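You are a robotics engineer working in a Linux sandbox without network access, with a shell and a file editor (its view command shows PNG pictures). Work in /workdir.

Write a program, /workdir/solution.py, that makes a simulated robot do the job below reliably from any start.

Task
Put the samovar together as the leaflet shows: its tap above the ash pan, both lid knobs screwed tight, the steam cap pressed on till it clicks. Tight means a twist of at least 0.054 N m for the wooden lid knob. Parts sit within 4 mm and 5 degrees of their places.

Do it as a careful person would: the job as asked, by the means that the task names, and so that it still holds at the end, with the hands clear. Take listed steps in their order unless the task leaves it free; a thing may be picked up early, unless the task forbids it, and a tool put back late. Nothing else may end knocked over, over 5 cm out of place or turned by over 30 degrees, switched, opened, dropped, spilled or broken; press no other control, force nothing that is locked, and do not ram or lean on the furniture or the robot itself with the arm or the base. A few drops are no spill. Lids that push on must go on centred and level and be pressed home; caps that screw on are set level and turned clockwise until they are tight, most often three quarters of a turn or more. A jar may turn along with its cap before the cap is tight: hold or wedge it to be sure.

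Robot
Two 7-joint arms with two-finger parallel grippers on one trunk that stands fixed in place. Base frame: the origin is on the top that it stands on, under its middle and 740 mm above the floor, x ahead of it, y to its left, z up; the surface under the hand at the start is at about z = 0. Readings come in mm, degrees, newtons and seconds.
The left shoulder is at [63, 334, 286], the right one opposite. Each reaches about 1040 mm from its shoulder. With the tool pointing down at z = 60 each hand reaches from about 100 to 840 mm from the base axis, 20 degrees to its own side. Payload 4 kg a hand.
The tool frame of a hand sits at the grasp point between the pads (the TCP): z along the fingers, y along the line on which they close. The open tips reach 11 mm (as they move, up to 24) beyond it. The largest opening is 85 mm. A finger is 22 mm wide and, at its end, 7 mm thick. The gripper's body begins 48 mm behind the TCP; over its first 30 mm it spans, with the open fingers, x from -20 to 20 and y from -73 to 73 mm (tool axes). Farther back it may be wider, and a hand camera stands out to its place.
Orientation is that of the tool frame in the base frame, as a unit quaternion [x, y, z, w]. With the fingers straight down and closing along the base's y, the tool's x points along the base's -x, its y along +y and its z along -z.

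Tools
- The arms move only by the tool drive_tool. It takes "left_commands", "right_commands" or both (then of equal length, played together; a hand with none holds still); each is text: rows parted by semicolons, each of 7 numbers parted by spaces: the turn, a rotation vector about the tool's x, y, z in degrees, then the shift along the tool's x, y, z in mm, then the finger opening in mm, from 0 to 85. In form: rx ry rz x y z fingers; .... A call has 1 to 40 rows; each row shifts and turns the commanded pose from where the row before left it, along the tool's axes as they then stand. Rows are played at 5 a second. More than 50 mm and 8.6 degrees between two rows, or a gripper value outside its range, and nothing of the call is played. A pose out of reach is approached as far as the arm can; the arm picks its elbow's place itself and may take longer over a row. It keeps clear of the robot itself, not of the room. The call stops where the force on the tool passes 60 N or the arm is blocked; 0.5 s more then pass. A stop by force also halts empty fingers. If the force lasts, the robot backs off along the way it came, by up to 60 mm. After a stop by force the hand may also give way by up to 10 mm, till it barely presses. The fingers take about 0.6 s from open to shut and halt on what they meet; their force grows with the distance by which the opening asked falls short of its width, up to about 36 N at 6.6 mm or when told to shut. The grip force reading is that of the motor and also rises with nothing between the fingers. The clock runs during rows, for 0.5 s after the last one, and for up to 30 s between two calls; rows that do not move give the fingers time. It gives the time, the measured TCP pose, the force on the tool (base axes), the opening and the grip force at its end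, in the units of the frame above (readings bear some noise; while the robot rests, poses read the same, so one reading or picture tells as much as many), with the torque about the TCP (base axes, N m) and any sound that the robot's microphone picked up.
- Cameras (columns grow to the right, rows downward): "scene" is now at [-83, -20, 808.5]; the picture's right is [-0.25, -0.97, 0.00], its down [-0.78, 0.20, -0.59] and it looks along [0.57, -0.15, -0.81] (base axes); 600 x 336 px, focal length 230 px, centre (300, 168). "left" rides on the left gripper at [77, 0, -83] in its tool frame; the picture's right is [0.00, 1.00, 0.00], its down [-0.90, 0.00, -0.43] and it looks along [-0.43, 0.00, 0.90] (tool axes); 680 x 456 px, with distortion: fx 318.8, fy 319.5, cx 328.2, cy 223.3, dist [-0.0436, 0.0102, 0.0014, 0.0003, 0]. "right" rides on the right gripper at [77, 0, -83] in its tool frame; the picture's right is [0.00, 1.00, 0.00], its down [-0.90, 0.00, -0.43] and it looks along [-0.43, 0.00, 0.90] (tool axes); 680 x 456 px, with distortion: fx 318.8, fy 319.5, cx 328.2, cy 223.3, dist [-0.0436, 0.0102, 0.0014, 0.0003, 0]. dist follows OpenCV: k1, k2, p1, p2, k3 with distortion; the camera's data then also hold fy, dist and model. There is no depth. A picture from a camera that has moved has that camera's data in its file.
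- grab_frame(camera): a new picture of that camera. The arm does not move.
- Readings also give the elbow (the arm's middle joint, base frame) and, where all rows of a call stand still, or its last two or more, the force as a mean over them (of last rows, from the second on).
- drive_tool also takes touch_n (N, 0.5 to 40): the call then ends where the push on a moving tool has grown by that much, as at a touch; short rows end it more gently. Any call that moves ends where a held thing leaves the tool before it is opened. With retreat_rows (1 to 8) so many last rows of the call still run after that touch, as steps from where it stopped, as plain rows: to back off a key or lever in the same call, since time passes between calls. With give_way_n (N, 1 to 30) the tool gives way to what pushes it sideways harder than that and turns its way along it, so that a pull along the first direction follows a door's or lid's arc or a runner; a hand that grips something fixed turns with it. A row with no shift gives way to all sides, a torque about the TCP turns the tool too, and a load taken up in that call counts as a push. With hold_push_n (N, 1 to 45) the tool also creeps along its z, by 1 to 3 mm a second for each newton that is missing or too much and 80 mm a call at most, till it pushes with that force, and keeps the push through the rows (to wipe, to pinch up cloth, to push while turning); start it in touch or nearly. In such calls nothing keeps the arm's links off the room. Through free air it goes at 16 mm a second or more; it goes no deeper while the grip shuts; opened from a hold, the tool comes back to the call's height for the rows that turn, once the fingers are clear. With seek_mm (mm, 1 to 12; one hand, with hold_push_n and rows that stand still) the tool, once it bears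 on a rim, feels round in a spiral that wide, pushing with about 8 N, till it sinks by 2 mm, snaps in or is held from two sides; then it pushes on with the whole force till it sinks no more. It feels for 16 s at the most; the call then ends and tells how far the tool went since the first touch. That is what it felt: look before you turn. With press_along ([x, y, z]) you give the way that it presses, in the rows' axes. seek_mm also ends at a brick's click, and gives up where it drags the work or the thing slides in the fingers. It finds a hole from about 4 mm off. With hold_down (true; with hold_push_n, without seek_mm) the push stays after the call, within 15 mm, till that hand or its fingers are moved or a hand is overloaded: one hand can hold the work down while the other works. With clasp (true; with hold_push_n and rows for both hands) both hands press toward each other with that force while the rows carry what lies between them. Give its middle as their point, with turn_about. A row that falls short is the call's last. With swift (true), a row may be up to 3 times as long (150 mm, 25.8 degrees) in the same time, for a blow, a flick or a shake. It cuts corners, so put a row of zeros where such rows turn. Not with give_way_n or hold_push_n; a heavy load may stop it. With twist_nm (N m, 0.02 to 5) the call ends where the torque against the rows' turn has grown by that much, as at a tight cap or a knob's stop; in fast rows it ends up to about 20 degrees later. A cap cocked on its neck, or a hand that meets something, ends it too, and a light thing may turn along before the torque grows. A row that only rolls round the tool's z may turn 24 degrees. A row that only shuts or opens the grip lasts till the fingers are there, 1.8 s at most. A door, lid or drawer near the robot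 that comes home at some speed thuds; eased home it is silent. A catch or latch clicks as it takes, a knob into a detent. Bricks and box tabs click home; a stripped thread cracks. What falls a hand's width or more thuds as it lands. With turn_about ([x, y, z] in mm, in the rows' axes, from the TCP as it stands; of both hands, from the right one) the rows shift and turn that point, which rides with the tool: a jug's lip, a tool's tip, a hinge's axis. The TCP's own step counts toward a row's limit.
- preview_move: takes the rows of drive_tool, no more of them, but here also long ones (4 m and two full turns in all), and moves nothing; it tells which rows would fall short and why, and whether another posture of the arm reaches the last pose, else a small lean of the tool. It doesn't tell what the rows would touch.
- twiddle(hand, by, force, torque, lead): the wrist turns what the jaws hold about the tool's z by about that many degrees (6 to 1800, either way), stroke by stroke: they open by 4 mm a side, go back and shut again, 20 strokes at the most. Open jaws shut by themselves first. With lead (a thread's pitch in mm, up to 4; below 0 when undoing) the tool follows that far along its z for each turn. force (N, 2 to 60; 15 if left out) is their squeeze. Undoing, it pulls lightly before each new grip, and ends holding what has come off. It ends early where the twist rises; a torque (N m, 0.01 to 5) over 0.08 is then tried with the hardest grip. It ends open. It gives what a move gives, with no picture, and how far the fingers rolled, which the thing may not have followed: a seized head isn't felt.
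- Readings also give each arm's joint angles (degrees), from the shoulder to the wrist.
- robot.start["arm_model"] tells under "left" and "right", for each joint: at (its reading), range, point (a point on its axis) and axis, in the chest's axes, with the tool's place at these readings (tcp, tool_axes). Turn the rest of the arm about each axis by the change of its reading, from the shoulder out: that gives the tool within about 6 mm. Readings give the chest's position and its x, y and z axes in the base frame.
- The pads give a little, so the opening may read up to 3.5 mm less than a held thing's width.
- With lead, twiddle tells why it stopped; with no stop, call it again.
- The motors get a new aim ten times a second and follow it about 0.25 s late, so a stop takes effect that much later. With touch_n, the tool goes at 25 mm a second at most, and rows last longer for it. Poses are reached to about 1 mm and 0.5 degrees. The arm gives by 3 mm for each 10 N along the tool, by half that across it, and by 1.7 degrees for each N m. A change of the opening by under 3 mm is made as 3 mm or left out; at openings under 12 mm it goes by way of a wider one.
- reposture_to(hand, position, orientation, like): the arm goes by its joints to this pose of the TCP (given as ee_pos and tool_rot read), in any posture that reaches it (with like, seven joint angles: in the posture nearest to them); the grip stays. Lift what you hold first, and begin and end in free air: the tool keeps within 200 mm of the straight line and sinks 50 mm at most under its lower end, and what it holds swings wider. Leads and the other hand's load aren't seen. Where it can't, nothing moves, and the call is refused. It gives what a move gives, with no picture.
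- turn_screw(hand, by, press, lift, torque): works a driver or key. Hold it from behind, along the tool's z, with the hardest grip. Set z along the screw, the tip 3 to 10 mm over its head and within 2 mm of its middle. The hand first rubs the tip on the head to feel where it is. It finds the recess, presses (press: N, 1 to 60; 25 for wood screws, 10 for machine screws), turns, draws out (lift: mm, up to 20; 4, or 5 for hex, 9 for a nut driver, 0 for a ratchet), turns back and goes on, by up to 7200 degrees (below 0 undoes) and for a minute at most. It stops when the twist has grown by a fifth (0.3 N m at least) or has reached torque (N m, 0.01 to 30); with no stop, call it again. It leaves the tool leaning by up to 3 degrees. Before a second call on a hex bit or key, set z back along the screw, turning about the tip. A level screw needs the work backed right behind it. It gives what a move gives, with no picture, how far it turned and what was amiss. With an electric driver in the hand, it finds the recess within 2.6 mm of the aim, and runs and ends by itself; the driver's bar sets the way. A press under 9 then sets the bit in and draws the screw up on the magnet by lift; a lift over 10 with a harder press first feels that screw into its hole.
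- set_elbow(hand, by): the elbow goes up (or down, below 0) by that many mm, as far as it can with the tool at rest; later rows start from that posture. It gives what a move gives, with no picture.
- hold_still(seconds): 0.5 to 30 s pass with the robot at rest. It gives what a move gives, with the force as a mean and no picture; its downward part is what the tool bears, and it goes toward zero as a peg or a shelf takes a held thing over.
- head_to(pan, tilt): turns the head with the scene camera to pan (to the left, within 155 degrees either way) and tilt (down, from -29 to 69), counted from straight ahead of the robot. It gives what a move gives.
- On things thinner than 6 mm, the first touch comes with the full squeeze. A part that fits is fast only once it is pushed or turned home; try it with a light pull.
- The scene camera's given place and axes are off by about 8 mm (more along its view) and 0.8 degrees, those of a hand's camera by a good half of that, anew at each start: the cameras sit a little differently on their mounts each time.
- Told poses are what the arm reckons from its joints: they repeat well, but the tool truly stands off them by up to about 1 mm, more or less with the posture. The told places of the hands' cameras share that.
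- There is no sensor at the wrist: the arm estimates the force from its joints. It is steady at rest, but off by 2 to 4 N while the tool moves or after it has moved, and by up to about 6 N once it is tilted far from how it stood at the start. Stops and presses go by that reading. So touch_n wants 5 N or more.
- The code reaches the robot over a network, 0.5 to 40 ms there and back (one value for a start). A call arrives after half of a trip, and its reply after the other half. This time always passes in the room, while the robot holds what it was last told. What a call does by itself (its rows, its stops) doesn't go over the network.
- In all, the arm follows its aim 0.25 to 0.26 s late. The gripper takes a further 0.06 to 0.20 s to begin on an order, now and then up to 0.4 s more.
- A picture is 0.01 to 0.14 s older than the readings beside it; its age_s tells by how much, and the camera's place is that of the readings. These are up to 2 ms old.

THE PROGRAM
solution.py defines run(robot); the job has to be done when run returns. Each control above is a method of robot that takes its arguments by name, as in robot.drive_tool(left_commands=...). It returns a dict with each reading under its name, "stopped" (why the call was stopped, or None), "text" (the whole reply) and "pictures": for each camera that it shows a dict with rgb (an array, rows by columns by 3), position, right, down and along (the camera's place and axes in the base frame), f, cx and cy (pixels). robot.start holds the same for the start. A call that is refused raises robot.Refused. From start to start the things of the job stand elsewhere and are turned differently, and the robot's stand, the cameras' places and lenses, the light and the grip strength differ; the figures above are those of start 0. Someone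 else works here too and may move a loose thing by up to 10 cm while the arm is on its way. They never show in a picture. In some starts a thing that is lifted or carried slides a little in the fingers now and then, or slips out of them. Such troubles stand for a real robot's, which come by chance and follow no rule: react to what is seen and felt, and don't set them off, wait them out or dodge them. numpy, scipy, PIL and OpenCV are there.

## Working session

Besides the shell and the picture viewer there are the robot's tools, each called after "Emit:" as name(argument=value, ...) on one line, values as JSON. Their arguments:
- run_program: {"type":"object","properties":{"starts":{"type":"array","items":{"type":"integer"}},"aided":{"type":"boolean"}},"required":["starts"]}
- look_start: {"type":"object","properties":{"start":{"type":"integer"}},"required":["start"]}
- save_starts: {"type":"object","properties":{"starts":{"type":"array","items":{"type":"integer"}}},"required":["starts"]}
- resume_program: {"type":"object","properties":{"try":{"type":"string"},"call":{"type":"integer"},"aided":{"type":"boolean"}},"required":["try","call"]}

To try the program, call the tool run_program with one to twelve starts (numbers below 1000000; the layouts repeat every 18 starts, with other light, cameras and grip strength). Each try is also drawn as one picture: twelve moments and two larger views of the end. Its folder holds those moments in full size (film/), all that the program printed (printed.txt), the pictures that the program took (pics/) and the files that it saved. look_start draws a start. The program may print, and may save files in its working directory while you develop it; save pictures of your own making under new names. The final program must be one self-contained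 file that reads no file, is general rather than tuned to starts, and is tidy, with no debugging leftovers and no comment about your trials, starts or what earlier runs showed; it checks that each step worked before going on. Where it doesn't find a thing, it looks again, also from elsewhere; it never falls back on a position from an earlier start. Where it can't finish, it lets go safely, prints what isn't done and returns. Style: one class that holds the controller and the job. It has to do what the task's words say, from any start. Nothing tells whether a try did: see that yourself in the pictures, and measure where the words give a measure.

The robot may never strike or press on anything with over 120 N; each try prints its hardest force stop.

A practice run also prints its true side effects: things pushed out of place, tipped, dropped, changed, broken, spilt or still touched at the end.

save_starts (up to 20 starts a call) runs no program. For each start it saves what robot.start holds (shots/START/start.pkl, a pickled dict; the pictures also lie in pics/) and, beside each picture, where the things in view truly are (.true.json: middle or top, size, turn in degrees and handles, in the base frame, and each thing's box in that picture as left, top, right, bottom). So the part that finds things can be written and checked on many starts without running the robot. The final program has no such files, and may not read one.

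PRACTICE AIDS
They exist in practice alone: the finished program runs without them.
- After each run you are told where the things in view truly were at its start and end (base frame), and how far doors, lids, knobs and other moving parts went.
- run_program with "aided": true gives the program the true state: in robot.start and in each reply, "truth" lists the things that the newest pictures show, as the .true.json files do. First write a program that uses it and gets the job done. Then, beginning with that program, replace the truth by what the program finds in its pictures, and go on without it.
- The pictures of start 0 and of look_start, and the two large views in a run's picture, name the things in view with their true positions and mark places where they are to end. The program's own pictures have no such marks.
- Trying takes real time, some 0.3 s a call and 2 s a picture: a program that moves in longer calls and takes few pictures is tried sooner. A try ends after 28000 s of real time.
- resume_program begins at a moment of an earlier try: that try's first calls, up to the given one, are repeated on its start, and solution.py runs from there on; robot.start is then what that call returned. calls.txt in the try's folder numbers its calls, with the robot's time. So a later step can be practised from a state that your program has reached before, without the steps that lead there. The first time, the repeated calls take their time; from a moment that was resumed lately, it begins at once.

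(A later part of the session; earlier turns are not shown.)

```bash
cd /workdir && sed -n 1,420p src/f_job.py
```

```text
# ---------------------------------------------------------------- the controller and the job

LARGEST_FIRST = ('boiler', 'lid', 'crown', 'foot', 'teapot', 'teapot lid', 'strainer', 'grate', 'flue pipe', 'ash pan',
                 'knob', 'steam cap', 'tap plug')
LANDMARKS = LARGEST_FIRST[:5]
CONVINCING = {**dict.fromkeys(LARGEST_FIRST, 0.44), 'lid': 0.5, 'ash pan': 0.52, 'teapot lid': 0.57, 'knob': 0.57,
              'steam cap': 0.56, 'tap plug': 0.38}
FASTENED = ('steam cap', 'knob')
HOLSTERED = 'tap plug'
ANGULAR = {'foot': 3, 'tap plug': 6}
STATIONS = [('left', (500, 120)), ('right', (450, -450)), ('right', (540, -170)), ('right', (500, 80)),
            ('right', (220, -140)), ('left', (540, 330)), ('left', (280, 200)), ('right', (250, -560)),
            ('left', (350, 560))]
PECKS = [np.zeros(2)] + [radius * np.array([np.cos(angle), np.sin(angle)]) for radius, count in ((1.1, 5), (2.2, 7))
                         for angle in np.arange(count) * 4 * np.pi / count]
SLANTS = [tilt * upright((0, 0, 0), yaw)[:3, 0]
          for tilt, count in ((0, 1), (5, 8), (10, 8), (20, 12), (32, 18), (45, 24))
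          for yaw in np.arange(count) * 360 / count]
CARRY_HEIGHT = 25
SET_DOWN = 55 * UP
PAN_FRONT = (0, -25.4, 13)
STROKE, KNOB_TORQUE = 60, 0.075
ALLOWED = 0.85
ATTEMPTS = 12


class Setback(Exception):
    """Something went wrong that another attempt may mend."""


class DeadEnd(Exception):
    """The job cannot be finished."""


class SamovarAssembler:
    def __init__(self, robot):
        self.robot, self.state = robot, robot.start
        self.opening = dict.fromkeys(HANDS, 85.0)
        self.aim = {hand: self.tool(hand) for hand in HANDS}
        self.mounts = {hand: Record(change=np.zeros(6), known=False) for hand in HANDS}
        self.parts = {name: Record(name=name, kind=kind, body=body_of(kind), marks=marks_of(kind), pose=None, home=None,
                                   lost=True, seated=name == 'foot', joined=False, level=0.0, decoys=[], tried=[],
                                   fumbles=0)
                      for name, kind in [('foot', 'foot')] + [(step.name, step.kind) for step in STEPS]}
        for step in STEPS:
            self.parts[step.name].level = self.parts[step.base].level + step.seat[2]
        self.foot = self.parts['foot']
        self.undone = [step.name for step in STEPS]
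        self.leaflet = np.zeros((0, 3))
        self.overview = []
        self.held = self.site = None
        self.started = self.front_known = self.snapped = False

    # ------------------------------------------------------------ moving

    def tool(self, hand):
        pose = frame(self.state[hand + '_ee_pos'])
        pose[:3, :3] = Rotation.from_quat(self.state[hand + '_tool_rot']).as_matrix()
        return pose

    def drive(self, hand, steps, **options):
        """Play steps, each a pose relative to the one before; tells whether the call was stopped."""
        rows = [' '.join('%.3f' % v for v in [*turn_of(s), *s[:3, 3], self.opening[hand]]) for s in steps]
        self.state = self.robot.drive_tool(**{hand + '_commands': ';'.join(rows)}, **options)
        aims = list(accumulate([self.aim[hand], *steps], np.matmul))
        tool, stopped = self.tool(hand), self.state['stopped']
        if stopped and "row's line" in stopped:
            line = unit((aims[-1] - aims[0])[:3, 3])
            nearest = min(aims, key=partial(distance, tool))
            self.aim[hand] = moved(nearest, line * ((tool - nearest)[:3, 3] @ line))
        else:
            self.aim[hand] = tool if stopped or distance(aims[-1], tool) > 3 else aims[-1]
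        for sound in re.findall(r'\b(snap|click|pop)\b', ' '.join(re.findall(r'heard:(.*)', self.state['text']))):
            self.snapped = sound != 'pop'
        return stopped

    def glide(self, hand, goal, pace=25.0, **options):
        """Move straight to a pose nearby, by so many mm a row; tells whether the call was stopped."""
        change = inverse(self.aim[hand]) @ goal
        shift, turn = change[:3, 3], turn_of(change)
        count = int(np.clip(np.ceil(max(np.linalg.norm(shift) / pace, np.linalg.norm(turn) / 8.4) - 0.01), 0, 39))
        poses = [frame(shift * share, turn * share) for share in np.linspace(0, 1, count + 1)]
        return self.drive(hand, [inverse(a) @ b for a, b in zip(poses, poses[1:])] + [np.eye(4)], **options)

    def jaws(self, hand, opening):
        self.opening[hand] = opening
        self.drive(hand, [np.eye(4)])
        return self.state[hand + '_width']

    def roll(self, hand, angle):
        """Turn the last joint by an angle."""
        count = min(int(abs(angle) // 8.4) + 1, 39)
        if self.drive(hand, [frame(turn=UP * angle * SENSE[hand][6] / count)] * count + [np.eye(4)]):
            raise Setback('the wrist was stopped')

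    def known(self, *ignored):
        """The separate parts whose places are known, but for the one in hand."""
        return [part for part in self.parts.values() if not part.lost and not part.joined
                and not any(part is other for other in (*ignored, self.held and self.held.part))]

    def obstacles(self, *ignored):
        """A search tree of points on the things around, and on the robot's posts."""
        things = [carry(part.pose, part.body.skin) for part in self.known(*ignored)]
        return cKDTree(np.vstack([self.leaflet, POSTS, *things]), balanced_tree=False)

    def hand_points(self, hand, pose):
        """Points on the hand and on its load."""
        points = hand_body(round(self.state[hand + '_width'])).rough
        if self.held and self.held.hand == hand:
            points = np.vstack([points, carry(self.held.pose, self.held.part.body.rough)])
        return carry(pose, points)

    def room_at(self, hand, angles, obstacles):
        """How much room the arm, its hand and their load have at these angles, up to 40 mm."""
        pose, links = arm_at(hand, angles)
        points = self.hand_points(hand, pose)
        return min(40, points[:, 2].min() - 8, obstacles.query(points, distance_upper_bound=40)[0].min(),
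                   obstacles.query(links[4:], distance_upper_bound=105)[0].min() - 65)

    def first_free(self, hand, poses, room):
        """The first of the poses that is within reach and leaves that much room, or None."""
        obstacles = self.obstacles()
        for pose in poses:
            angles, margin = joint_angles(hand, pose)
            if margin > 4 and self.room_at(hand, angles, obstacles) >= room:
                return pose
        return None

    def sidestep(self, hand, pose, least):
        """The nearest pose on this level from which the hand and its load can go straight up with that much room."""
        obstacles, points = self.obstacles(), self.hand_points(hand, pose)

        def room(start, end):
            return min(obstacles.query(points + shift, distance_upper_bound=20)[0].min()
                       for shift in spaced(start, end, 6))

        if room(0 * UP, 250 * UP) < least:
            least = min(least, 0.8 * room(0 * UP, UP))
            for far, yaw in product((15, 30, 50, 75, 110), range(0, 360, 20)):
                shift = far * upright((0, 0, 0), yaw)[:3, 0]
                if (room(0 * UP, shift) >= least and room(shift, shift + 250 * UP) > 15
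                        and joint_angles(hand, moved(pose, shift))[1] > 4):
                    return moved(pose, shift)
        return pose

    def postures_out(self, hand, angles):
        """The posture and ever higher ones, after a step to the side if something overhangs it."""
        pose = arm_at(hand, angles)[0]
        aside = self.sidestep(hand, pose, 14)
        postures = higher_postures(hand, angles)
        return postures if aside is pose else [postures[0], *higher_postures(hand, joint_angles(hand, aside)[0])]

    def way_to(self, hand, goal, rises=(9, 9), least=8, climb=higher_postures):
        """Postures that lead to a pose, by way of as few higher ones as the things around allow; None if none do."""
        here, (there, margin) = np.array(self.state[hand + '_joint angles']), joint_angles(hand, goal)
        if margin < 1:
            return None
        obstacles = self.obstacles()
        ample = min(28, 0.7 * self.room_at(hand, here, obstacles), 0.7 * self.room_at(hand, there, obstacles))
        ups, downs = climb(hand, here), climb(hand, there)

        @lru_cache(maxsize=None)
        def is_clear(a, b, needed):
            return all(self.room_at(hand, angles, obstacles) >= needed for angles in postures_between(a, b))

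        ways = [[*ups[:up + 1:max(up * direct, 1)], *between, *downs[down::-max(down * direct, 1)]]
                for up, down in sorted(product(*map(range, rises)), key=sum) for direct in (1, 0)
                for between in wrist_first_or_last(ups[up], downs[down])]
        return next((way for needed in (ample, min(ample, least)) for way in ways
                     if all(is_clear(a, b, needed) for a, b in zip(way, way[1:]))), None)

    def follow(self, hand, way, goal):
        for before, angles in zip(way, way[1:]):
            if before[:6] == angles[:6]:
                self.roll(hand, angles[6] - before[6])
            else:
                self.reposture(hand, goal if angles is way[-1] else arm_at(hand, angles)[0], angles)
            self.feel_load()

    def travel(self, hand, goal):
        way = self.way_to(hand, goal) or self.way_to(hand, goal, climb=self.postures_out)
        if way is None:
            raise Setback('there is no clear way')
        self.follow(hand, way, goal)
        self.glide(hand, goal)

    def carry_low(self, hand, goal):
        """Take the load towards a high goal for as far as it can go just over the table, where it can't fall far."""
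        back = (self.aim[hand] - goal)[:3, 3]
        for rises, share in product((0, 1), (0, 0.12, 0.24, 0.36, 0.48, 0.6, 0.72)):
            stop = moved(goal, back * [share, share, 1] + 60 * rises * UP)
            useful = np.linalg.norm(back[:2]) * (1 - share) > 50 and stop[2, 3] < goal[2, 3] - 30
            if useful and self.first_free(hand, [raised(stop, 20)], 40) is not None:
                way = self.way_to(hand, stop, (rises + 1, 1), 15)
                if way:
                    return self.follow(hand, way, stop)

    def reposture(self, hand, pose, angles, halvings=2):
        """Go to a posture by the joints; in halves, where the whole swing is refused."""
        try:
            self.state = self.robot.reposture_to(hand=hand, position=pose[:3, 3].tolist(), like=list(angles),
                                                 orientation=Rotation.from_matrix(pose[:3, :3]).as_quat().tolist())
        except self.robot.Refused:
            if not halvings:
                raise
            halfway = (np.add(self.state[hand + '_joint angles'], angles) / 2).tolist()
            self.reposture(hand, arm_at(hand, halfway)[0], halfway, halvings - 1)
            return self.reposture(hand, pose, angles, halvings - 1)
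        self.aim[hand] = self.tool(hand) if self.state['stopped'] else pose
        if self.state['stopped']:
            self.feel_load()
            raise Setback('the arm was stopped')

    def park(self, hand):
        goal = pointing_down((300, 540 * np.sign(SHOULDER[hand][1]), 380), 180)
        if distance(self.tool(hand), goal) > 20:
            self.travel(hand, goal)

    def rise_to(self, height):
        for hand in HANDS:
            poses = [arm_at(hand, angles)[0] for angles in higher_postures(hand, self.state[hand + '_joint angles'])]
            if poses[0][2, 3] < height - 5:
                self.glide(hand, next((pose for pose in poses if pose[2, 3] > height - 5), poses[-1]))

    def make_way_for(self, hand):
        self.park(HANDS[hand == HANDS[0]])

    # ------------------------------------------------------------ seeing

    def look(self, hand):
        change, tool = self.mounts[hand].change, self.tool(hand)
        picture = {**self.robot.grab_frame(camera=hand)['pictures'][hand], 'position': carry(tool, CAMERA)}
        view = make_view(picture, frame(change[:3], change[3:]))
        view.hand, view.tool = hand, tool
        view.screens = [(hand_body(round(self.state[hand + '_width'])), tool)]
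        view.free = free_pixels(view)
        if self.held and self.held.hand == hand:
            self.see_load(view)
            view.screens.append((self.held.part.body, self.held.part.pose))
        return view

    def look_all_round(self, hand, spot):
        """Four views from high over a spot, with the wrist turned on between them."""
        self.make_way_for(hand)
        rolls = np.array([-135, -45, 45, 135]) * (1 if self.state[hand + '_joint angles'][6] < 0 else -1)
        inward = unit(SHOULDER[hand][:2] - spot)
        choices = (joint_angles(hand, pointing_down((*(spot + inward * nearer), height), 180))
                   for nearer in range(0, 600, 40) for height in (max(335, self.stack_top() + 65), 335))
        obstacles = self.obstacles()
        angles = next((angles for angles, margin in choices if margin > 8 and
                       all(self.room_at(hand, [*angles[:6], roll], obstacles) >= 35 for roll in rolls)), None)
        if angles is None:
            return []
        self.opening[hand] = 85
        self.travel(hand, arm_at(hand, [*angles[:6], rolls[0]])[0])
        views = [self.look(hand)]
        for turn in np.diff(rolls):
            self.roll(hand, turn)
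            views.append(self.look(hand))
        return views

    def look_at(self, hand, point, away, sides, lean):
        """Slanting views of a point, from at least so far away and from about these bearings."""
        views = []
        for side in sides:
            choices = product((0, 20, -20, 40, -40), (0, 40, 95), (lean, lean + 10, lean - 15))
            pose = self.first_free(hand, (looking_at(point, away + more, side + 180 + turn, slant)
                                          for turn, more, slant in choices), 30)
            if pose is not None:
                self.travel(hand, pose)
                views.append(self.look(hand))
        return views

    def look_from(self, hand, part, sides, lean):
        """Slanting views of a part from close by."""
        top = carry(part.pose, part.body.rough)[:, 2].max()
        point = np.r_[part.pose[:2, 3], max(top - 25, (top + part.pose[2, 3]) / 2)]
        return self.look_at(hand, point, 175 + 0.4 * np.ptp(part.body.rough[:, 0]), sides, lean)

    def scenery(self, *ignored):
        return [(part.body, part.pose) for part in self.known(*ignored)]

    def measure(self, part, views, leeway, reach):
        """Fit a part's pose to the views, within a reach of where it is thought to be and however it may be turned."""
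        others, spans = self.scenery(part), dict(x=(reach, 1.5), y=(reach, 1.5))
        pose = likeliest(views, part.body, part.pose, spans, others)
        if part.marks:
            pose = likeliest(views, part.marks, pose, dict(yaw=(40, 1)), [*others, (part.body, pose)], pose)
        found = fit([track(part.body, pose, leeway)], views, others, FINE)
        if part.kind in ANGULAR:
            pose = likeliest(views, part.body, part.pose, dict(spans, yaw=(42, ANGULAR[part.kind])), others)
            spun = fit([track(part.body, pose, leeway)], views, others, FINE)
            found = spun if spun.score > found.score + 0.1 * part.seated else found
        found.sure = found.score > (0.6 if part.seated and part.kind in FASTENED else 0.8) * CONVINCING[part.kind]
        return found

    def place(self, part, pose):
        """Note a part's new pose, and move what sits on it along."""
        for step in STEPS:
            rider = self.parts[step.name]
            if step.base == part.name and rider.seated:
                self.place(rider, pose @ inverse(part.pose) @ rider.pose)
        part.pose = pose

    def note_seated(self, part, pose):
        self.place(part, upright((*pose[:2, 3], part.level), yaw_of(pose)))

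    def calibrate(self, hand, views):
        """Find how the camera sits on the hand, from views of the larger parts from several sides."""
        mount, views = self.mounts[hand], [view for view in views if view.hand == hand]
        parts = [part for part in self.known() if part.kind in LANDMARKS]
        if not views:
            return
        things = ([(part.body, part.pose) for part in parts]
                  or [(body_of(kind), rough_place(views, kind)) for kind in ('lid', 'crown')])
        tracks = [track(body, pose, STANDING * (0.4 if parts else 1.5)) for body, pose in things]
        fit(tracks, views, scales=(() if mount.known else (18, 8, 4)) + FINE, mount=mount)
        mount.known = max(thing.score for thing in tracks) > 0.5
        if not mount.known:
            mount.change = np.zeros(6)
            for view in views:
                view.pose = view.told

    def search(self, parts, views, bar=1.0):
        """Look for these parts all over the table; once the work has begun, they may lie anywhere and anyhow."""
        for part in parts:
            part.lost = True
        views = [view for view in views if self.mounts[view.hand].known]
        if not views:
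            return
        area = area_under(views)
        level = lru_cache(maxsize=None)(partial(level_edges, views, area))
        for part in sorted(parts, key=lambda part: LARGEST_FIRST.index(part.kind)):
            others, fits = self.scenery(), []
            taken = cKDTree(np.vstack([carry(pose, body.skin)[:, :2] for body, pose in others] + [(9e3, 9e3)]))
            overlap = 0.7 if self.started and part.kind in (*FASTENED, 'lid') else 0.2
            floors = [part.level] if part.seated else [BOARD, 0] if self.started else [BOARD]
            for rest, floor in product(rests_of(part.kind) if self.started and not part.seated else [STANDS], floors):
                points = carry(resting(part.kind, rest), part.body.rough)
                clear = (spot for spot, match in peaks(*outline_map(level, part.kind, floor, rest), area, floor, 25)
                         if match > 0.1 and np.mean(taken.query(carry(spot, points)[:, :2])[0] < 3) < overlap
                         and misses_at(part, spot) < 2)
                for spot in islice(clear, 6 if self.started else 4):
                    near = [view for view in views if np.linalg.norm((view.pose - spot)[:2, 3]) < 330]
                    fits.append(settle(near, part.kind, rest, spot, others))
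                if floor == floors[-1] and any(map(is_plain, fits)):
                    break
            best = max(fits, key=lambda found: found.score * min(found.seen, 50), default=None)
            if best and best.score > bar * CONVINCING[part.kind] and best.seen > 40:
                part.pose, part.lost = best.pose, False

    def examine(self, part):
        """Look at a part that was found again from close by, to tell just how it rests."""
        spot = middle_of(part)
        hand, others, fits = self.nearest_hand(spot), self.scenery(part), []
        side = bearing(spot, SHOULDER[hand])
        self.make_way_for(hand)
        views = self.look_from(hand, part, (side - 65, side + 65), -15)
        for rest, floor in product(rests_of(part.kind), (BOARD, 0)):
            lying = resting(part.kind, rest)
            for yaw in range(0, 360, 30) if rest.tilt % 180 or part.kind in ('ash pan', 'tap plug') else [0]:
                base, spans = upright((*spot, floor), yaw), dict(x=(6, 2), y=(6, 2), yaw=(15, 7.5))
                base = likeliest(views, part.body, base @ lying, spans, others, base) @ inverse(lying)
                fits.append(settle(views, part.kind, rest, base, others))
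            if floor == 0 and any(map(is_plain, fits)):
                break
        level = max(fits, key=lambda found: found.score)
        askew = fit([track(part.body, level.pose, ASKEW, frame(carry(level.pose, part.body.rough.mean(0))))],
                    views, others, (3, 3, 2, 2, 1.5, 1.5, 1, 1, 0.8))
        best = askew if askew.score > 1.08 * level.score else level
        if best.score > 0.8 * CONVINCING[part.kind]:
            part.pose = best.pose
        elif views:
            part.decoys.append(spot)
            part.lost = True
        return best

    def tour(self, stations):
        """Look from one station after another, and tell after each what has been seen so far."""
        self.overview = []
        for hand, spot in stations:
            self.overview += self.look_all_round(hand, np.array(spot))
            yield self.overview

    def survey(self):
        """Find the parts, how the cameras sit on the hands, and where the leaflet stands."""
        self.rise_to(335)
        for views in islice(self.tour(STATIONS), 3, None):
            for kinds in (LANDMARKS, LARGEST_FIRST):
                for hand in HANDS:
                    self.calibrate(hand, views)
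                self.search([part for part in self.parts.values() if part.kind in kinds], views)
            if not len(self.leaflet):
                self.leaflet = leaflet_face([view for view in views if self.mounts[view.hand].known])
            if not any(part.lost for part in self.parts.values()):
                break
        if not any(mount.known for mount in self.mounts.values()):
            raise DeadEnd('the kit cannot be found')
        for part in self.known(self.foot):
            part.home = None if part.kind == HOLSTERED else part.pose
        self.site, self.started = self.foot.pose, True

    def find_again(self, part):
        """Search for a part that is not where it was, from over that place first, then also for fainter signs of it."""
        stations = [*STATIONS[1:], STATIONS[0]]
        if part.pose is not None:
            spot = part.pose[:2, 3]
            hand = self.nearest_hand(spot)
            stations[:0] = [(hand, spot + nearer * unit(SHOULDER[hand][:2] - spot)) for nearer in (0, 130)]
        for views in self.tour(stations):
            for _ in range(3):
                self.search([part], views[-16:], 1 if len(views) < 12 or part.seated else 0.8)
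                if part.lost:
                    break
                if not part.seated:
                    self.examine(part)
                if not part.lost:
                    return
```

```bash
cd /workdir && sed -n 421,790p src/f_job.py
```

```text
        raise DeadEnd('the %s cannot be found' % part.name)

    def find_samovar_again(self):
        """Find the samovar after it was moved, by the topmost of its larger parts."""
        stack = [part for part in self.parts.values() if part.seated]
        anchor = [part for part in stack if part.kind in LANDMARKS][-1]
        before = anchor.pose
        self.rise_to(self.stack_top() + 65)
        for part in stack:
            part.lost = True
        self.find_again(anchor)
        for part in stack:
            part.lost = False
        self.front_known = len(stack) > 1
        if self.front_known:
            shift, anchor.pose = (anchor.pose - before)[:3, 3], before
            self.place(self.foot, moved(self.foot.pose, shift))
            self.review()

    def review(self):
        """Measure anew, from two sides, where the samovar stands and how its parts face."""
        boiler, spot = self.parts['boiler'], self.foot.pose[:2, 3]
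        hand, front = self.nearest_hand(spot), yaw_of(self.foot.pose) - 90
        self.make_way_for(hand)
        views = self.look_at(hand, np.r_[spot, 120 if boiler.seated else 50], 280, (front - 55, front + 55), -18)
        found = self.measure(boiler, views, LOOSELY_SEATED, 30) if boiler.seated else None
        reach = 6 if found and found.sure else 21
        if found and found.sure:
            self.place(self.foot, moved(self.foot.pose, (found.pose - boiler.pose)[:3, 3] * [1, 1, 0]))
        for part in self.stack():
            if part.kind in ('foot', 'boiler', 'tap plug', 'lid'):
                found = self.measure(part, views, ON_ITS_LEVEL, reach if part is self.foot else 3)
                if found.sure:
                    self.note_seated(part, found.pose)
                elif part is self.foot:
                    self.lose(part, 'the samovar has been moved')

    def lose(self, part, reason):
        """Give up a part's place; if it is built in, that goes for the whole samovar."""
        (self.foot if part.seated else part).lost = True
        raise Setback(reason)

    def miss(self, part):
        """Lose a part that is not at its place, and distrust what looks like it there."""
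        if not part.seated:
            part.decoys.append(middle_of(part))
        self.lose(part, 'it is not where it was')

    def nearest_hand(self, spot):
        hands = [hand for hand in HANDS if self.mounts[hand].known]
        return min(hands, key=lambda hand: np.linalg.norm(SHOULDER[hand][:2] - spot))

    def sides_of_foot(self):
        return [turned_by(self.foot.pose, turn) for turn in range(0, 360, 90)]

    def find_front(self):
        """Turn the foot's frame so that its front is the wall with the recess for the ash pan."""
        hand = self.nearest_hand(self.foot.pose[:2, 3])
        self.make_way_for(hand)

        def contrast(side, views):
            values = [value for view in views if (value := recess_contrast(view, side)) is not None]
            return np.median(values) if values else 0.1 - 0.02 * side[0, 1]

        seen = []
        for side in sorted(self.sides_of_foot(), key=lambda side: -contrast(side, self.overview)):
            self.foot.pose = side
            views = self.look_from(hand, self.foot, [yaw_of(side) - 90], -28)
            found = self.measure(self.foot, views, ON_ITS_LEVEL, 4.5)
            if views and not found.sure:
                self.lose(self.foot, 'the foot has been moved')
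            seen.append((contrast(found.pose, views), found.pose))
            if seen[-1][0] > 0.22:
                break
        self.foot.pose, self.front_known = max(seen, key=lambda pair: pair[0])[1], True

    # ------------------------------------------------------------ choosing grips

    def stack(self):
        return [part for part in self.known() if part.seated]

    def stack_top(self):
        return max(part.level + part.body.rows[:, 2].max() for part in self.parts.values() if part.seated)

    def goal_of(self, step):
        """Where a part belongs: on its base, and halfway true to the foot as far as it has play there."""
        base, foot = self.parts[step.base].pose, self.foot.pose
        spot = carry(upright(base[:3, 3], yaw_of(base)), step.seat)
        spot[:2] += np.clip((foot[:2, 3] - spot[:2]) / 2, -step.play, step.play)
        return upright(spot, yaw_of(foot) + yaw_of(inverse(foot) @ base) / 2 * (step.base == 'boiler'))

    def option(self, hand, pose, opening, obstacles, lead, floor):
        """How awkward it is to reach the pose from a lead away (infinite if it can't be), and the wrist's angle."""
        room = room_over(floor, pose, opening)
        for shift in (0, 20 * UP, 40 * UP, lead / 2, lead):
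            if room >= 2.5:
                points = carry(moved(pose, shift), hand_body(round(opening)).skin[::3])
                room = min(room, obstacles.query(points, distance_upper_bound=room)[0].min())
        angles, margin = joint_angles(hand, pose) if room >= 2.5 else (None, 0)
        if margin < 4:
            return np.inf, 0
        higher, higher_margin = joint_angles(hand, moved(pose, lead))
        margin, room = min(margin, higher_margin), min(room, obstacles.query(arm_at(hand, angles)[1][4:])[0].min() - 75)
        if margin < 4 or room < 2.5 or np.abs(angles - higher).max() > 60:
            return np.inf, 0
        return 40 / room + 40 / min(margin, 25), angles[6]

    def plan(self, step, start, goal, lead):
        """The hand, the grip and the turns of start and goal with which a part is best moved; None if there is none."""
        part, best = self.parts[step.name], Record(cost=np.inf)
        obstacles, floors = self.obstacles(part), [floor_under(step.kind, pose) for pose in (start, goal)]
        wrist_range = 120 if step.kind == 'knob' and goal[2, 3] > 100 else 180
        for grip, hand in product(sorted(step.grips, key=lambda grip: grip.cost), HANDS):
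            basic = grip.cost + 4 * (self.tool(hand)[1, 3] * np.sign(SHOULDER[hand][1]) > 500)
            if basic + 8.5 >= best.cost or not self.mounts[hand].known:
                continue
            spins = [spin for spin in step.spins
                     if room_over(floors[1], turned_by(goal, spin) @ grip.pose, grip.release) >= 2.5]
            picks = []
            for turn in step.alike if spins else ():
                pose, above = turned_by(start, turn) @ grip.pose, approach(step, grip, turned_by(start, turn))
                cost, wrist = self.option(hand, pose, grip.opening, obstacles, above, floors[0])
                repeats = sum(np.abs((pose - tried) / [0.1, 0.1, 0.1, 8]).max() < 1 for tried in part.tried)
                picks.append((turn, cost + 4 ** repeats - 1, wrist))
            drops = [(spin, *self.option(hand, turned_by(goal, spin) @ grip.pose, grip.release, obstacles, lead,
                                         floors[1]))
                     for spin in spins if min(pick[1] for pick in picks) < np.inf]
            for (turn, taking, first), (spin, placing, second) in product(picks, drops):
                rolling = abs(first - self.state[hand + '_joint angles'][6]) + abs(second - first) + abs(second) / 2
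                cost = basic + taking + placing + rolling / 150
                if cost < best.cost and abs(second) < wrist_range:
                    best = Record(cost=cost, step=step, hand=hand, grip=grip, turn=turn, spin=spin)
        return best if best.cost < np.inf else None

    def way_of(self, step):
        return self.goal_of(step)[:3, :3] @ step.way

    def lead_of(self, step):
        """From a part's seat to where it hovers clear of the samovar."""
        back = self.way_of(step) * (step.depth + 5) * (step.way[2] == 0)
        return UP * (self.stack_top() + 22 - self.parts[step.name].level) - back

    # ------------------------------------------------------------ taking

    def reach_for(self, plan):
        """Go over the part, make sure of its place, and bring the open fingers to either side of it."""
        part, hand, grip = self.parts[plan.step.name], plan.hand, plan.grip
        part.pose = turned_by(part.pose, plan.turn)
        above = approach(plan.step, grip, part.pose)
        self.make_way_for(hand)
        self.opening[hand] = grip.opening
        part.tried.append(part.pose @ grip.pose)
        self.travel(hand, moved(part.pose @ grip.pose, above))
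        found = self.measure(part, [self.look(hand)], ON_ITS_LEVEL, 12)
        if not found.sure:
            self.miss(part)
        shift, spin = distance(part.pose, found.pose), yaw_of(inverse(part.pose) @ found.pose)
        least = wrap(spin, 360 / len(plan.step.alike)) if part.marks else spin
        self.place(part, turned_by(found.pose, least - spin))
        if shift > 6 or abs(least) > 20:
            raise Setback('it stands a little differently than was thought')
        self.glide(hand, moved(part.pose @ grip.pose, above - 15 * unit(above)), 6)
        if self.glide(hand, part.pose @ grip.pose, 5, touch_n=8):
            part.fumbles += 1
            raise Setback('the fingers met something')

    def take(self, plan):
        """Grip the part, and note how it sits in the fingers."""
        part, step, hand, grip = self.parts[plan.step.name], plan.step, plan.hand, plan.grip
        self.reach_for(plan)
        width = self.jaws(hand, 0)
        view, pose = self.look(hand), part.pose
        if part.marks and np.linalg.norm(grip.pose[:2, 3]) < 20:
            pose = likeliest([view], part.marks, pose, dict(yaw=(10, 1)), self.scenery(), pose)
        found = fit([track(part.body, pose, [1, 2, 0.2, 1, 0.3, 3], view.tool)], [view], self.scenery(part), FINE)
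        as_wide = max(grip.width - 4.5, grip.width / 2) < width < grip.width + 2.5
        if not as_wide or found.score < 0.2 and found.seen > 10:
            self.jaws(hand, grip.opening)
            part.fumbles += 1
            if width < grip.width - 6:
                self.miss(part)
            raise Setback('the grip is not as it should be')
        in_hand = inverse(view.tool) @ found.pose
        self.held = Record(part=part, step=step, hand=hand, grip=grip, width=width, seen=True, score=np.inf,
                           pose=grip.bias @ in_hand, shown=in_hand, first=in_hand, origin=None)
        shown = self.follow_load(view, (0, dict(z=(3, 1))))
        self.held.shown = self.held.first = inverse(view.tool) @ shown.pose
        self.held.score = shown.score
        in_holder = part.kind == HOLSTERED and tilt_of(found.pose) < 45
        if carry(found.pose, part.body.rough)[:, 2].min() < BOARD + 6 and not in_holder:
            self.held.origin = found.pose

    def feel_load(self):
        held = self.held
        if held and self.state[held.hand + '_width'] < min(held.width - 2, held.width / 2):
            self.let_go()
            self.lose(held.part, 'it slipped out of the fingers')

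    def follow_load(self, view, *searches):
        """Fit the load to a view where it was, and where it may have slid or swung to if it no longer fits there."""
        held, others = self.held, self.scenery()
        body, before, pinch = held.part.body, view.tool @ held.shown, view.tool @ held.grip.pinch
        stayed = fit([track(body, before, SLIDING, pinch)], [view], others, FINE)
        if stayed.score > 0.9 * held.score:
            return stayed
        starts = [likeliest([view], body, moved(before, pinch[:3, 2] * out), spans, others, pinch)
                  for out, spans in searches]
        slid = max((fit([track(body, start, SLIDING, pinch)], [view], others, FINE)
                    for start in (*starts, view.tool @ held.first)), key=lambda found: found.score)
        return slid if (slid.score - stayed.score - 0.04) * min(slid.seen, stayed.seen) > 2 else stayed

    def see_load(self, view):
        """Keep up with a part that has slid or swung in the fingers."""
        self.feel_load()
        held = self.held
        along = held.step.slack / 2 - 4, dict(z=(held.step.slack / 2 + 4, 1), pitch=(27, 1.5))
        found = self.follow_load(view, along, (0, dict(x=(6, 1), pitch=(3, 1.5))))
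        shown = inverse(view.tool) @ found.pose
        change = shown @ inverse(held.shown)
        at_pinch = inverse(held.grip.pinch) @ change @ held.grip.pinch
        credible = found.score > (0.72 if found.seen > 100 else 0.85) * held.score
        if credible and (np.linalg.norm(at_pinch[:3, 3]) > 1.5 or tilt_of(at_pinch) > 2.2):
            held.pose, held.shown = change @ held.pose, shown
        held.part.pose, held.seen = view.tool @ held.pose, found.score > 0.5 * held.score
        return found

    def lift(self):
        """Raise the load clear, drawing it out of its recess first if it is in one."""
        hand, step = self.held.hand, self.held.step
        pose, way = self.tool(hand) @ self.held.pose, self.way_of(step)
        left, bottom = distance(pose, self.goal_of(step)), carry(pose, self.held.part.body.rough)[:, 2].min()
        if way[2] == 0 and left < step.depth:
            self.glide(hand, moved(self.aim[hand], -way * (step.depth + 5 - left)), 4)
        height = BOARD + CARRY_HEIGHT - bottom if bottom < BOARD + 6 else max(35, 12 - step.depth * way[2])
        self.glide(hand, raised(self.aim[hand], height), 8)
        self.feel_load()

    # ------------------------------------------------------------ placing

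    def seat_of(self, step, spin):
        """The part's pose when it has been set on its base."""
        return raised(turned_by(self.goal_of(step), spin), step.proud)

    def bring(self, step, spin):
        """Carry the load to just before its seat, making sure of its base from two sides on the way."""
        held, hand, base = self.held, self.held.hand, self.parts[step.base]
        over_seat = moved(turned_by(self.goal_of(step), spin), self.lead_of(step))
        hover = over_seat @ inverse(held.pose)
        across = unit(hover[:3, 1] * [1, 1, 0])
        off_centre = held.pose[1, 3] if abs(held.pose[1, 3]) > 30 else (self.tool(hand) - hover)[:3, 3] @ across
        across *= np.copysign(55 + 0.55 * np.ptp(held.part.body.rough[:, 0]), off_centre)
        aside = self.first_free(hand, (moved(hover, across * share + UP * more)
                                       for share in (1, 0.7, -1, -0.7) for more in (0, 40, 80)), 15)
        self.carry_low(hand, hover if aside is None else aside)
        self.travel(hand, hover if aside is None else aside)
        views, seen = [self.look(hand)], held.seen
        if self.glide(hand, over_seat @ inverse(held.pose), 20):
            raise Setback('the load met something')
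        views.append(self.look(hand))
        found = self.measure(base, views, ON_ITS_LEVEL, 6)
        if not found.sure:
            self.lose(base, 'the samovar has been moved')
        self.note_seated(base, found.pose)
        if tilt_of(held.part.pose) > 15 or not (seen or held.seen):
            raise Setback('it has turned in the fingers')
        back = UP * (step.way[2] == 0) - self.way_of(step) * (step.depth + 5 - step.proud)
        front = moved(self.seat_of(step, spin), back) @ inverse(held.pose)
        if self.aim[hand][2, 3] > front[2, 3] + 30:
            self.glide(hand, raised(front, 20), 10)
        if self.glide(hand, front, 5, touch_n=8):
            raise Setback('the load met something')

    def insert(self, step, spin):
        """Feel the load into its place and tell how much way is left; on a rim, try again where the rim pushed it."""
        held, hand, level = self.held, self.held.hand, step.way[2] == 0
        seat, way, depth = self.seat_of(step, spin), self.way_of(step), step.depth - step.proud
        sides = np.array([np.cross(way, UP), UP / 2] if level else np.eye(3)[:2])
        lag = ((self.aim[hand] - self.tool(hand)) @ held.pose)[:3, 3]
        lag -= way * (lag @ way)
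        pecks, pushed = list(PECKS), np.zeros(2)
        while pecks:
            self.look(hand)
            end = moved(seat, pecks.pop(0) @ sides + lag + 0.9 * UP * level) @ inverse(held.pose)
            self.glide(hand, moved(end, -way * (depth + 2.5)), 4)
            self.glide(hand, moved(end, way * step.beyond), 2 if level else 1.5, touch_n=step.push)
            pushed += sides @ (((self.tool(hand) - self.aim[hand]) @ held.pose)[:3, 3] + lag)
            self.look(hand)
            short = (seat - held.part.pose)[:3, 3] @ way
            if short < -3.5:
                raise Setback('nothing bears it')
            if short < step.short and tilt_of(inverse(seat) @ held.part.pose) < 6:
                return short
            self.glide(hand, moved(self.aim[hand], -way * (depth + 5 - short)), 4)
            pecks.sort(key=lambda offset: round(np.linalg.norm(offset - 1.5 * pushed), 1))
        raise Setback('it does not go in')

    def let_go(self):
        held, self.held = self.held, None
        self.place(held.part, self.tool(held.hand) @ held.pose)
        self.jaws(held.hand, held.grip.release)

    def withdraw(self, hand):
        """Draw the open fingers off along their length, then rise clear of the things around."""
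        self.glide(hand, self.aim[hand] @ frame(-30 * UP), 8)
        aside = self.sidestep(hand, self.aim[hand], 2.5)
        if aside is not self.aim[hand]:
            self.glide(hand, aside, 6, touch_n=8)
        near = [carry(part.pose, part.body.rough)[:, 2].max() for part in self.known()
                if np.linalg.norm((part.pose - self.aim[hand])[:2, 3]) < 110]
        self.glide(hand, raised(self.aim[hand], max(max(near, default=0) + 55 - self.aim[hand][2, 3], 15)), 15)

    def set_down(self, spot):
        """Put the load on a free spot; just so, unless it has swung too far in the fingers for that."""
        held, hand, pose = self.held, self.held.hand, spot
        if self.first_free(hand, [raised(pose, CARRY_HEIGHT) @ inverse(held.pose)], 5) is None:
            pose = spot @ held.grip.pose @ held.pose
            pose = raised(pose, floor_under(held.part.kind, spot) - carry(pose, held.part.body.rough)[:, 2].min())
        self.travel(hand, raised(pose, CARRY_HEIGHT) @ inverse(held.pose))
        self.look(hand)
        if not self.glide(hand, raised(pose, 9) @ inverse(held.pose), 4, touch_n=8):
            self.glide(hand, raised(pose, -5) @ inverse(held.pose), 1.5, touch_n=5)
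        self.feel_load()
        self.let_go()
        held.part.pose = spot
        self.withdraw(hand)

    # ------------------------------------------------------------ fastening

    def slide_home(self, hand, step):
        """Push the ash pan the rest of its way with the open fingers: lying loose, it cannot wedge."""
        way, front = self.way_of(step), carry(self.goal_of(step), PAN_FRONT)
        left = ((front - carry(self.tool(hand), finger_tips(self.opening[hand]))) @ way).min()
        self.glide(hand, moved(self.aim[hand], way * (left + 2)), 2, touch_n=10)
        self.glide(hand, moved(self.aim[hand], way * -3))

    def screw_tight(self, hand):
        """Turn the knob between the fingers clockwise, a stroke at a time, until it resists twice running.

        A light squeeze drags the lid round least; a firmer one is used if the knob should long have been tight.
        """
        middle, stops = self.aim[hand], 0
        for count in range(48):
            if self.glide(hand, turned_by(raised(middle, -min(0.135 * count, 3.2)), -STROKE / 2)):
                raise Setback('the fingers met something')
            self.state = self.robot.twiddle(hand=hand, by=STROKE, force=6 if count < 28 else 15, torque=KNOB_TORQUE,
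                                            lead=1.0)
            self.aim[hand] = self.tool(hand)
            stops = stops + 1 if self.state['stopped'] else 0
            if stops == 2:
                self.glide(hand, raised(middle, -3))
                return
        raise Setback('it does not get tight')

    def press_home(self, hand, part):
        """Press the cap with the shut finger tips, ever harder, until it snaps on."""
        tips = part.pose[:3, 3] + UP * (np.ptp(part.body.rows[:, 2]) + finger_reach(0))
        pose = pointing_down(tips, heading_of(self.aim[hand]))
        self.glide(hand, self.aim[hand] @ frame(-25 * UP), 8)
        self.jaws(hand, 0)
        self.glide(hand, raised(pose, 9), 4)
        for force in (16, 28, 40, 40):
            self.glide(hand, raised(pose, 2), 4)
            self.glide(hand, raised(pose, -19), 1, touch_n=force)
            if self.snapped:
                return
        raise Setback('it does not click')

    # ------------------------------------------------------------ the job

    def twist(self, step, pose):
```

```bash
cd /workdir && sed -n 791,1100p src/f_job.py
```

```text
        """How far a part is turned on its seat, as far as it can be turned and that shows."""
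        if step.alike is ALL_ROUND or step.way[2] == 0:
            return 0
        return wrap(yaw_of(pose) - yaw_of(self.goal_of(step)), 360 / len(step.alike))

    def misfit(self, step, pose):
        """How far a part stands off its seat, as a share of what is allowed; a twist is mended on the spot."""
        off = inverse(self.goal_of(step)) @ pose
        return max(np.linalg.norm(off[:3, 3] / ((7, 7, 2.5) if step.proud else 4)), tilt_of(off) / 5)

    def inspect(self, step, views):
        """Find a part on or about its seat, level or askew, from two more sides."""
        part, fits = self.parts[step.name], []
        hand = self.nearest_hand(part.pose[:2, 3])
        side = yaw_of(self.foot.pose) - 90
        self.make_way_for(hand)
        self.note_seated(part, part.pose)
        views, level = views + self.look_from(hand, part, (side - 70, side + 70), -15), part.pose
        for slant in SLANTS:
            pace, rise = 2.5 if fits else 1.5, np.linalg.norm(slant) / 3
            spans = dict(x=(12.5 + rise / 2, pace), y=(12.5 + rise / 2, pace), z=(10 + rise / 2, pace))
            part.pose = likeliest(views, part.body, moved(level, (2 + rise) * UP, slant), spans, self.scenery(part))
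            fits.append(self.measure(part, views, LOOSELY_SEATED, 1.5))
            if fits[0].sure and self.misfit(step, fits[0].pose) < 0.6:
                break
        return max(fits, key=lambda found: found.score * (1.08 if found is fits[0] else 1 - tilt_of(found.pose) / 300))

    def confirm(self, step, views):
        """Check that the part sits as it should; where that is in doubt, look at the whole samovar and then at it."""
        part = self.parts[step.name]
        part.pose = upright(self.goal_of(step)[:3, 3], yaw_of(part.pose))
        found = self.measure(part, views, SEATED, 1.5 + step.proud)
        if not found.sure or self.misfit(step, found.pose) > 0.6 or abs(self.twist(step, found.pose)) > 5:
            self.review()
            found = self.inspect(step, views)
        part.pose, part.seated = found.pose, found.sure and self.misfit(step, found.pose) < ALLOWED
        if not found.sure:
            self.lose(part, 'it is not on its seat')
        if not part.seated:
            raise Setback('it does not sit right')
        self.note_seated(part, found.pose)

    def join(self, step):
        """Count what is fastened to a part as pieces of it from now on."""
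        base, self.parts[step.name].joined = self.parts[step.base], True
        shapes = SHAPES[base.kind]() + [placed(shape.rows, shape.inside, frame(other.seat)) for other in STEPS
                                        if self.parts[other.name].joined for shape in SHAPES[other.kind]()]
        base.body, base.marks = solid(shapes), solid(shapes[1:])

    def free_spots(self, part):
        """The places on the boards that the part itself and the larger ones have left, the nearest first."""
        spots = [upright(other.home[:3, 3], yaw_of(part.pose if tilt_of(part.pose) < 45 else other.home))
                 for other in (*self.stack(), part)
                 if other.home is not None and (other is part or np.ptp(other.body.rough[:, 0]) > 60)]
        return sorted(spots, key=partial(distance, part.pose))

    def spot_for_load(self):
        """The nearest free spot on which the hand can stand its load."""
        held = self.held
        spots = [turned_by(spot, spin) for spot in self.free_spots(held.part) for spin in (0, 90, -90, 180)]
        return next((spot for spot in spots if self.first_free(
            held.hand, [raised(spot, CARRY_HEIGHT) @ inverse(held.pose)], 15) is not None), spots[0])

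    def plan_move(self, step, start, spot, above=0):
        """A plan for setting a part down at a spot, spun so that it has room there; None if there is none."""
        part = self.parts[step.name]
        obstacles = self.obstacles(part)
        spins = [spin for spin in step.spins
                 if obstacles.query(carry(turned_by(spot, spin), part.body.rough))[0].min() > 12]
        return self.plan(varied(step, spins=spins), start, raised(spot, above), SET_DOWN) if spins else None

    def move_to(self, spot, plan):
        self.take(plan)
        self.lift()
        self.set_down(turned_by(spot, plan.spin))

    def pass_on(self, step):
        """Move a part to a free spot from which one hand can bring it to its seat."""
        part, goal = self.parts[step.name], self.goal_of(step)
        for spot in self.free_spots(part):
            plan = self.plan(step, spot, goal, self.lead_of(step)) and self.plan_move(step, part.pose, spot)
            if plan:
                self.move_to(spot, plan)
                return self.plan(step, part.pose, goal, self.lead_of(step))
        return None

    def lay_down(self, step, spots):
        """Lay a fallen part on one of the spots so that it can be stood up from there; tells whether that could be."""
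        part = self.parts[step.name]
        rest, tipping = rest_at(part.kind, part.pose), [Rest(0, tilt) for tilt in TIPPING.get(part.kind, ())]
        lower = [then for then in rests_of(part.kind)[1:2] + tipping if then.tilt < rest.tilt + 5 and then != rest]
        astray = all(np.linalg.norm(middle_of(part) - spot[:2, 3]) > 15 for spot in spots)
        for then, spot, turn in product([*lower, rest], spots, (0, 60, -60, 120, -120, 180)):
            inward = bearing(spot[:2, 3], SHOULDER[self.nearest_hand(spot[:2, 3])])
            lying = upright(spot[:3, 3], inward + turn) @ resting(part.kind, then)
            plan = self.plan_move(salvage(step, part.pose, lying), part.pose, lying, 2)
            if plan and (then in tipping or astray and then.tilt > 105 or self.plan_standing(step, lying, spot)):
                self.move_to(lying, plan)
                return True
        return False

    def plan_standing(self, step, pose, spot):
        return self.plan_move(salvage(step, pose, spot), pose, spot, 4)

    def make_room(self, part):
        """Move the nearest loose neighbour of a hemmed-in part to a free spot; tells whether one could be moved."""
        around, loose = cKDTree(carry(part.pose, part.body.skin)), self.known(part, *self.stack())
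        gaps = {other.name: around.query(carry(other.pose, other.body.rough))[0].min() for other in loose}
        for step in sorted((step for step in STEPS if gaps.get(step.name, np.inf) < 50), key=lambda s: gaps[s.name]):
            other = self.parts[step.name]
            for spot in self.free_spots(other):
                plan = distance(spot, part.pose) > 150 and self.plan_move(step, other.pose, spot)
                if plan:
                    self.move_to(spot, plan)
                    return True
        return False

    def return_foot(self):
        """Stand the foot back where it was at first, if it has been moved and is empty; tells whether that was so."""
        spot = upright(self.site[:3, 3], yaw_of(self.foot.pose))
        astray = len(self.stack()) == 1 and distance(spot, self.foot.pose) > 20
        plan = astray and self.plan_move(FOOT, self.foot.pose, spot)
        if plan:
            self.move_to(spot, plan)
        return bool(plan)

    def stand_up(self, step):
        """Stand a fallen or hemmed-in part on a free spot; if no grip allows that, get it a step nearer to that."""
        part = self.parts[step.name]
        spots = self.free_spots(part)
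        for spot in spots:
            plan = self.plan_standing(step, part.pose, spot)
            if plan:
                return self.move_to(spot, plan)
        if not self.lay_down(step, spots) and not self.make_room(part):
            raise DeadEnd('the %s is where no hand can take it' % step.name)
        self.examine(part)
        self.locate(step)

    def assemble(self, step):
        """Bring a part to its seat, or go on from there if it is on it already, and fasten it.

        Gives a view of it afterwards, unless it had to drop the last of its way.
        """
        part, goal = self.parts[step.name], self.goal_of(step)
        plan = self.plan(step, part.pose, goal, self.lead_of(step)) or self.pass_on(step)
        if plan is None:
            if not self.return_foot():
                self.stand_up(step)
            raise Setback('room had to be made first')
        hand, dropped = plan.hand, False
        if step.proud and np.linalg.norm((part.pose - goal)[:3, 3] / (11, 11, step.proud + 2.5)) < 1:
            grip = turned_by(upright(part.pose[:3, 3], yaw_of(goal)), plan.spin) @ plan.grip.pose
            self.make_way_for(hand)
            self.opening[hand] = plan.grip.release
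            self.travel(hand, raised(grip, 60))
            self.glide(hand, grip, 5, touch_n=8)
        else:
            self.take(plan)
            self.lift()
            self.bring(step, plan.spin)
            self.snapped = False
            dropped = self.insert(step, plan.spin) * -step.way[2] > 3.3
            self.let_go()
        if step.kind == 'knob':
            self.screw_tight(hand)
        elif step.kind == 'steam cap':
            self.press_home(hand, part)
        elif step.kind == 'ash pan':
            self.slide_home(hand, step)
        self.withdraw(hand)
        return [] if dropped else [self.look(hand)]

    def put_on(self, step):
        """Do a step of the leaflet, from wherever its part is, and check it; one that fell into place is only felt."""
        part, views = self.parts[step.name], []
        if not part.seated:
            self.locate(step)
            for _ in range(4):
                if rest_at(part.kind, part.pose) != STANDS:
                    self.stand_up(step)
            if step.proud or self.misfit(step, part.pose) > ALLOWED:
                views = self.assemble(step)
            else:
                self.turn_back(step)
            part.seated = True
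        self.confirm(step, views)
        if step.proud:
            self.join(step)

    def is_crooked(self, step):
        """Whether a seated part is turned so far, against its base or the foot, that it has to be turned back."""
        part = self.parts[step.name]
        twist = abs(self.twist(step, part.pose)) if part.seated else 0
        skew = abs(yaw_of(inverse(self.foot.pose) @ self.goal_of(step)))
        return twist > max((2.8 if step.kind == 'tap plug' else 3.4) - skew, 1.5)

    def turn_about(self, hand, axis, angle):
        count, axis = int(np.clip(abs(angle), 2, 39)), inverse(self.aim[hand]) @ axis
        self.drive(hand, [turned_by(axis, angle / count) @ inverse(axis)] * count + [np.eye(4)])

    def turn_back(self, step):
        """Turn a seated part on the spot until it faces as it should; tells whether a hand could get at it."""
        part = self.parts[step.name]
        goal = turned_by(part.pose, -self.twist(step, part.pose))
        as_it_is = varied(step, grips=step.nudges or step.grips, alike=(0,), spins=(0,))
        plan = self.plan(as_it_is, part.pose, goal, 40 * UP)
        if plan is None:
            return False
        if step.nudges:
            self.reach_for(plan)
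            twist, gap = self.twist(step, part.pose), (self.state[plan.hand + '_width'] - plan.grip.width) / 2
            play = np.copysign(np.degrees(gap / np.linalg.norm(plan.grip.pose[:2, 3])), twist)
            self.turn_about(plan.hand, part.pose, -twist - play)
            self.place(part, turned_by(part.pose, -twist))
            self.turn_about(plan.hand, part.pose, play)
        else:
            self.take(plan)
            try:
                self.turn_about(plan.hand, part.pose, -self.twist(step, part.pose))
            finally:
                self.let_go()
        self.withdraw(plan.hand)
        return True

    def square_up(self):
        """Turn back whatever has been dragged round, from the bottom up, until a new look finds nothing more."""
        for _ in range(5):
            self.review()
            if not sum(self.turn_back(step) for step in STEPS if self.is_crooked(step)):
                return

    def recover(self):
        """After a setback: put a load back and get clear."""
        self.feel_load()
        if self.held:
            self.lift()
            self.set_down(self.spot_for_load() if self.held.origin is None else self.held.origin)
        for hand in HANDS:
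            if self.room_at(hand, self.state[hand + '_joint angles'], self.obstacles()) < 35:
                self.withdraw(hand)

    def locate(self, step):
        """Find the step's part if it is lost or eludes the fingers: on its seat if it was near that, else anywhere."""
        part, goal = self.parts[step.name], self.goal_of(step)
        near = part.pose is not None and np.linalg.norm((part.pose - goal)[:2, 3]) < 30 + step.depth
        if part.fumbles > 1 and not near and not part.lost:
            part.fumbles = 0
            self.examine(part)
        if part.lost and near and not misses_at(part, goal):
            part.pose = upright(goal[:3, 3], yaw_of(part.pose))
            found = self.inspect(step, [])
            part.pose, part.lost = found.pose, not found.sure
        if part.lost:
            self.find_again(part)

    def persist(self, name, action):
        """Try an action until it is done, each time knowing where the samovar stands."""
        for attempt in range(ATTEMPTS):
            try:
                if attempt:
                    self.recover()
                if self.foot.lost:
                    self.find_samovar_again()
                if not self.front_known:
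                    self.find_front()
                return action()
            except (Setback, self.robot.Refused) as setback:
                print('Setback with the %s: %s.' % (name, setback))
        self.recover()
        raise DeadEnd('too many setbacks with the %s' % name)

    def build(self):
        self.survey()
        for step in STEPS:
            self.persist(step.name, partial(self.put_on, step))
            self.undone.remove(step.name)
            if step.name in ('right knob', STEPS[-1].name) or step.name == 'grate' and self.is_crooked(step):
                with suppress(DeadEnd):
                    self.persist('alignment', self.square_up)

    def finish(self):
        """Leave nothing in the hands and take them out of the way."""
        if self.held:
            hand = self.held.hand
            self.glide(hand, raised(self.aim[hand], -(self.tool(hand) @ self.held.pose)[2, 3] - 5), 5, touch_n=6)
            self.let_go()
            self.withdraw(hand)
        for hand in HANDS:
            self.park(hand)

    def run(self):
        for stage in (self.build, self.finish):
            try:
                stage()
            except (DeadEnd, Setback, self.robot.Refused) as reason:
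                print('Stopped: %s.' % reason)
        faults = ['the %s is not on' % name for name in self.undone]
        faults += ['the %s is turned' % step.name for step in STEPS
                   if step.name not in self.undone and abs(self.twist(step, self.parts[step.name].pose)) > 5]
        print('Not done: %s.' % ', '.join(faults) if faults else 'The samovar is assembled.')


def run(robot):
    SamovarAssembler(robot).run()
```

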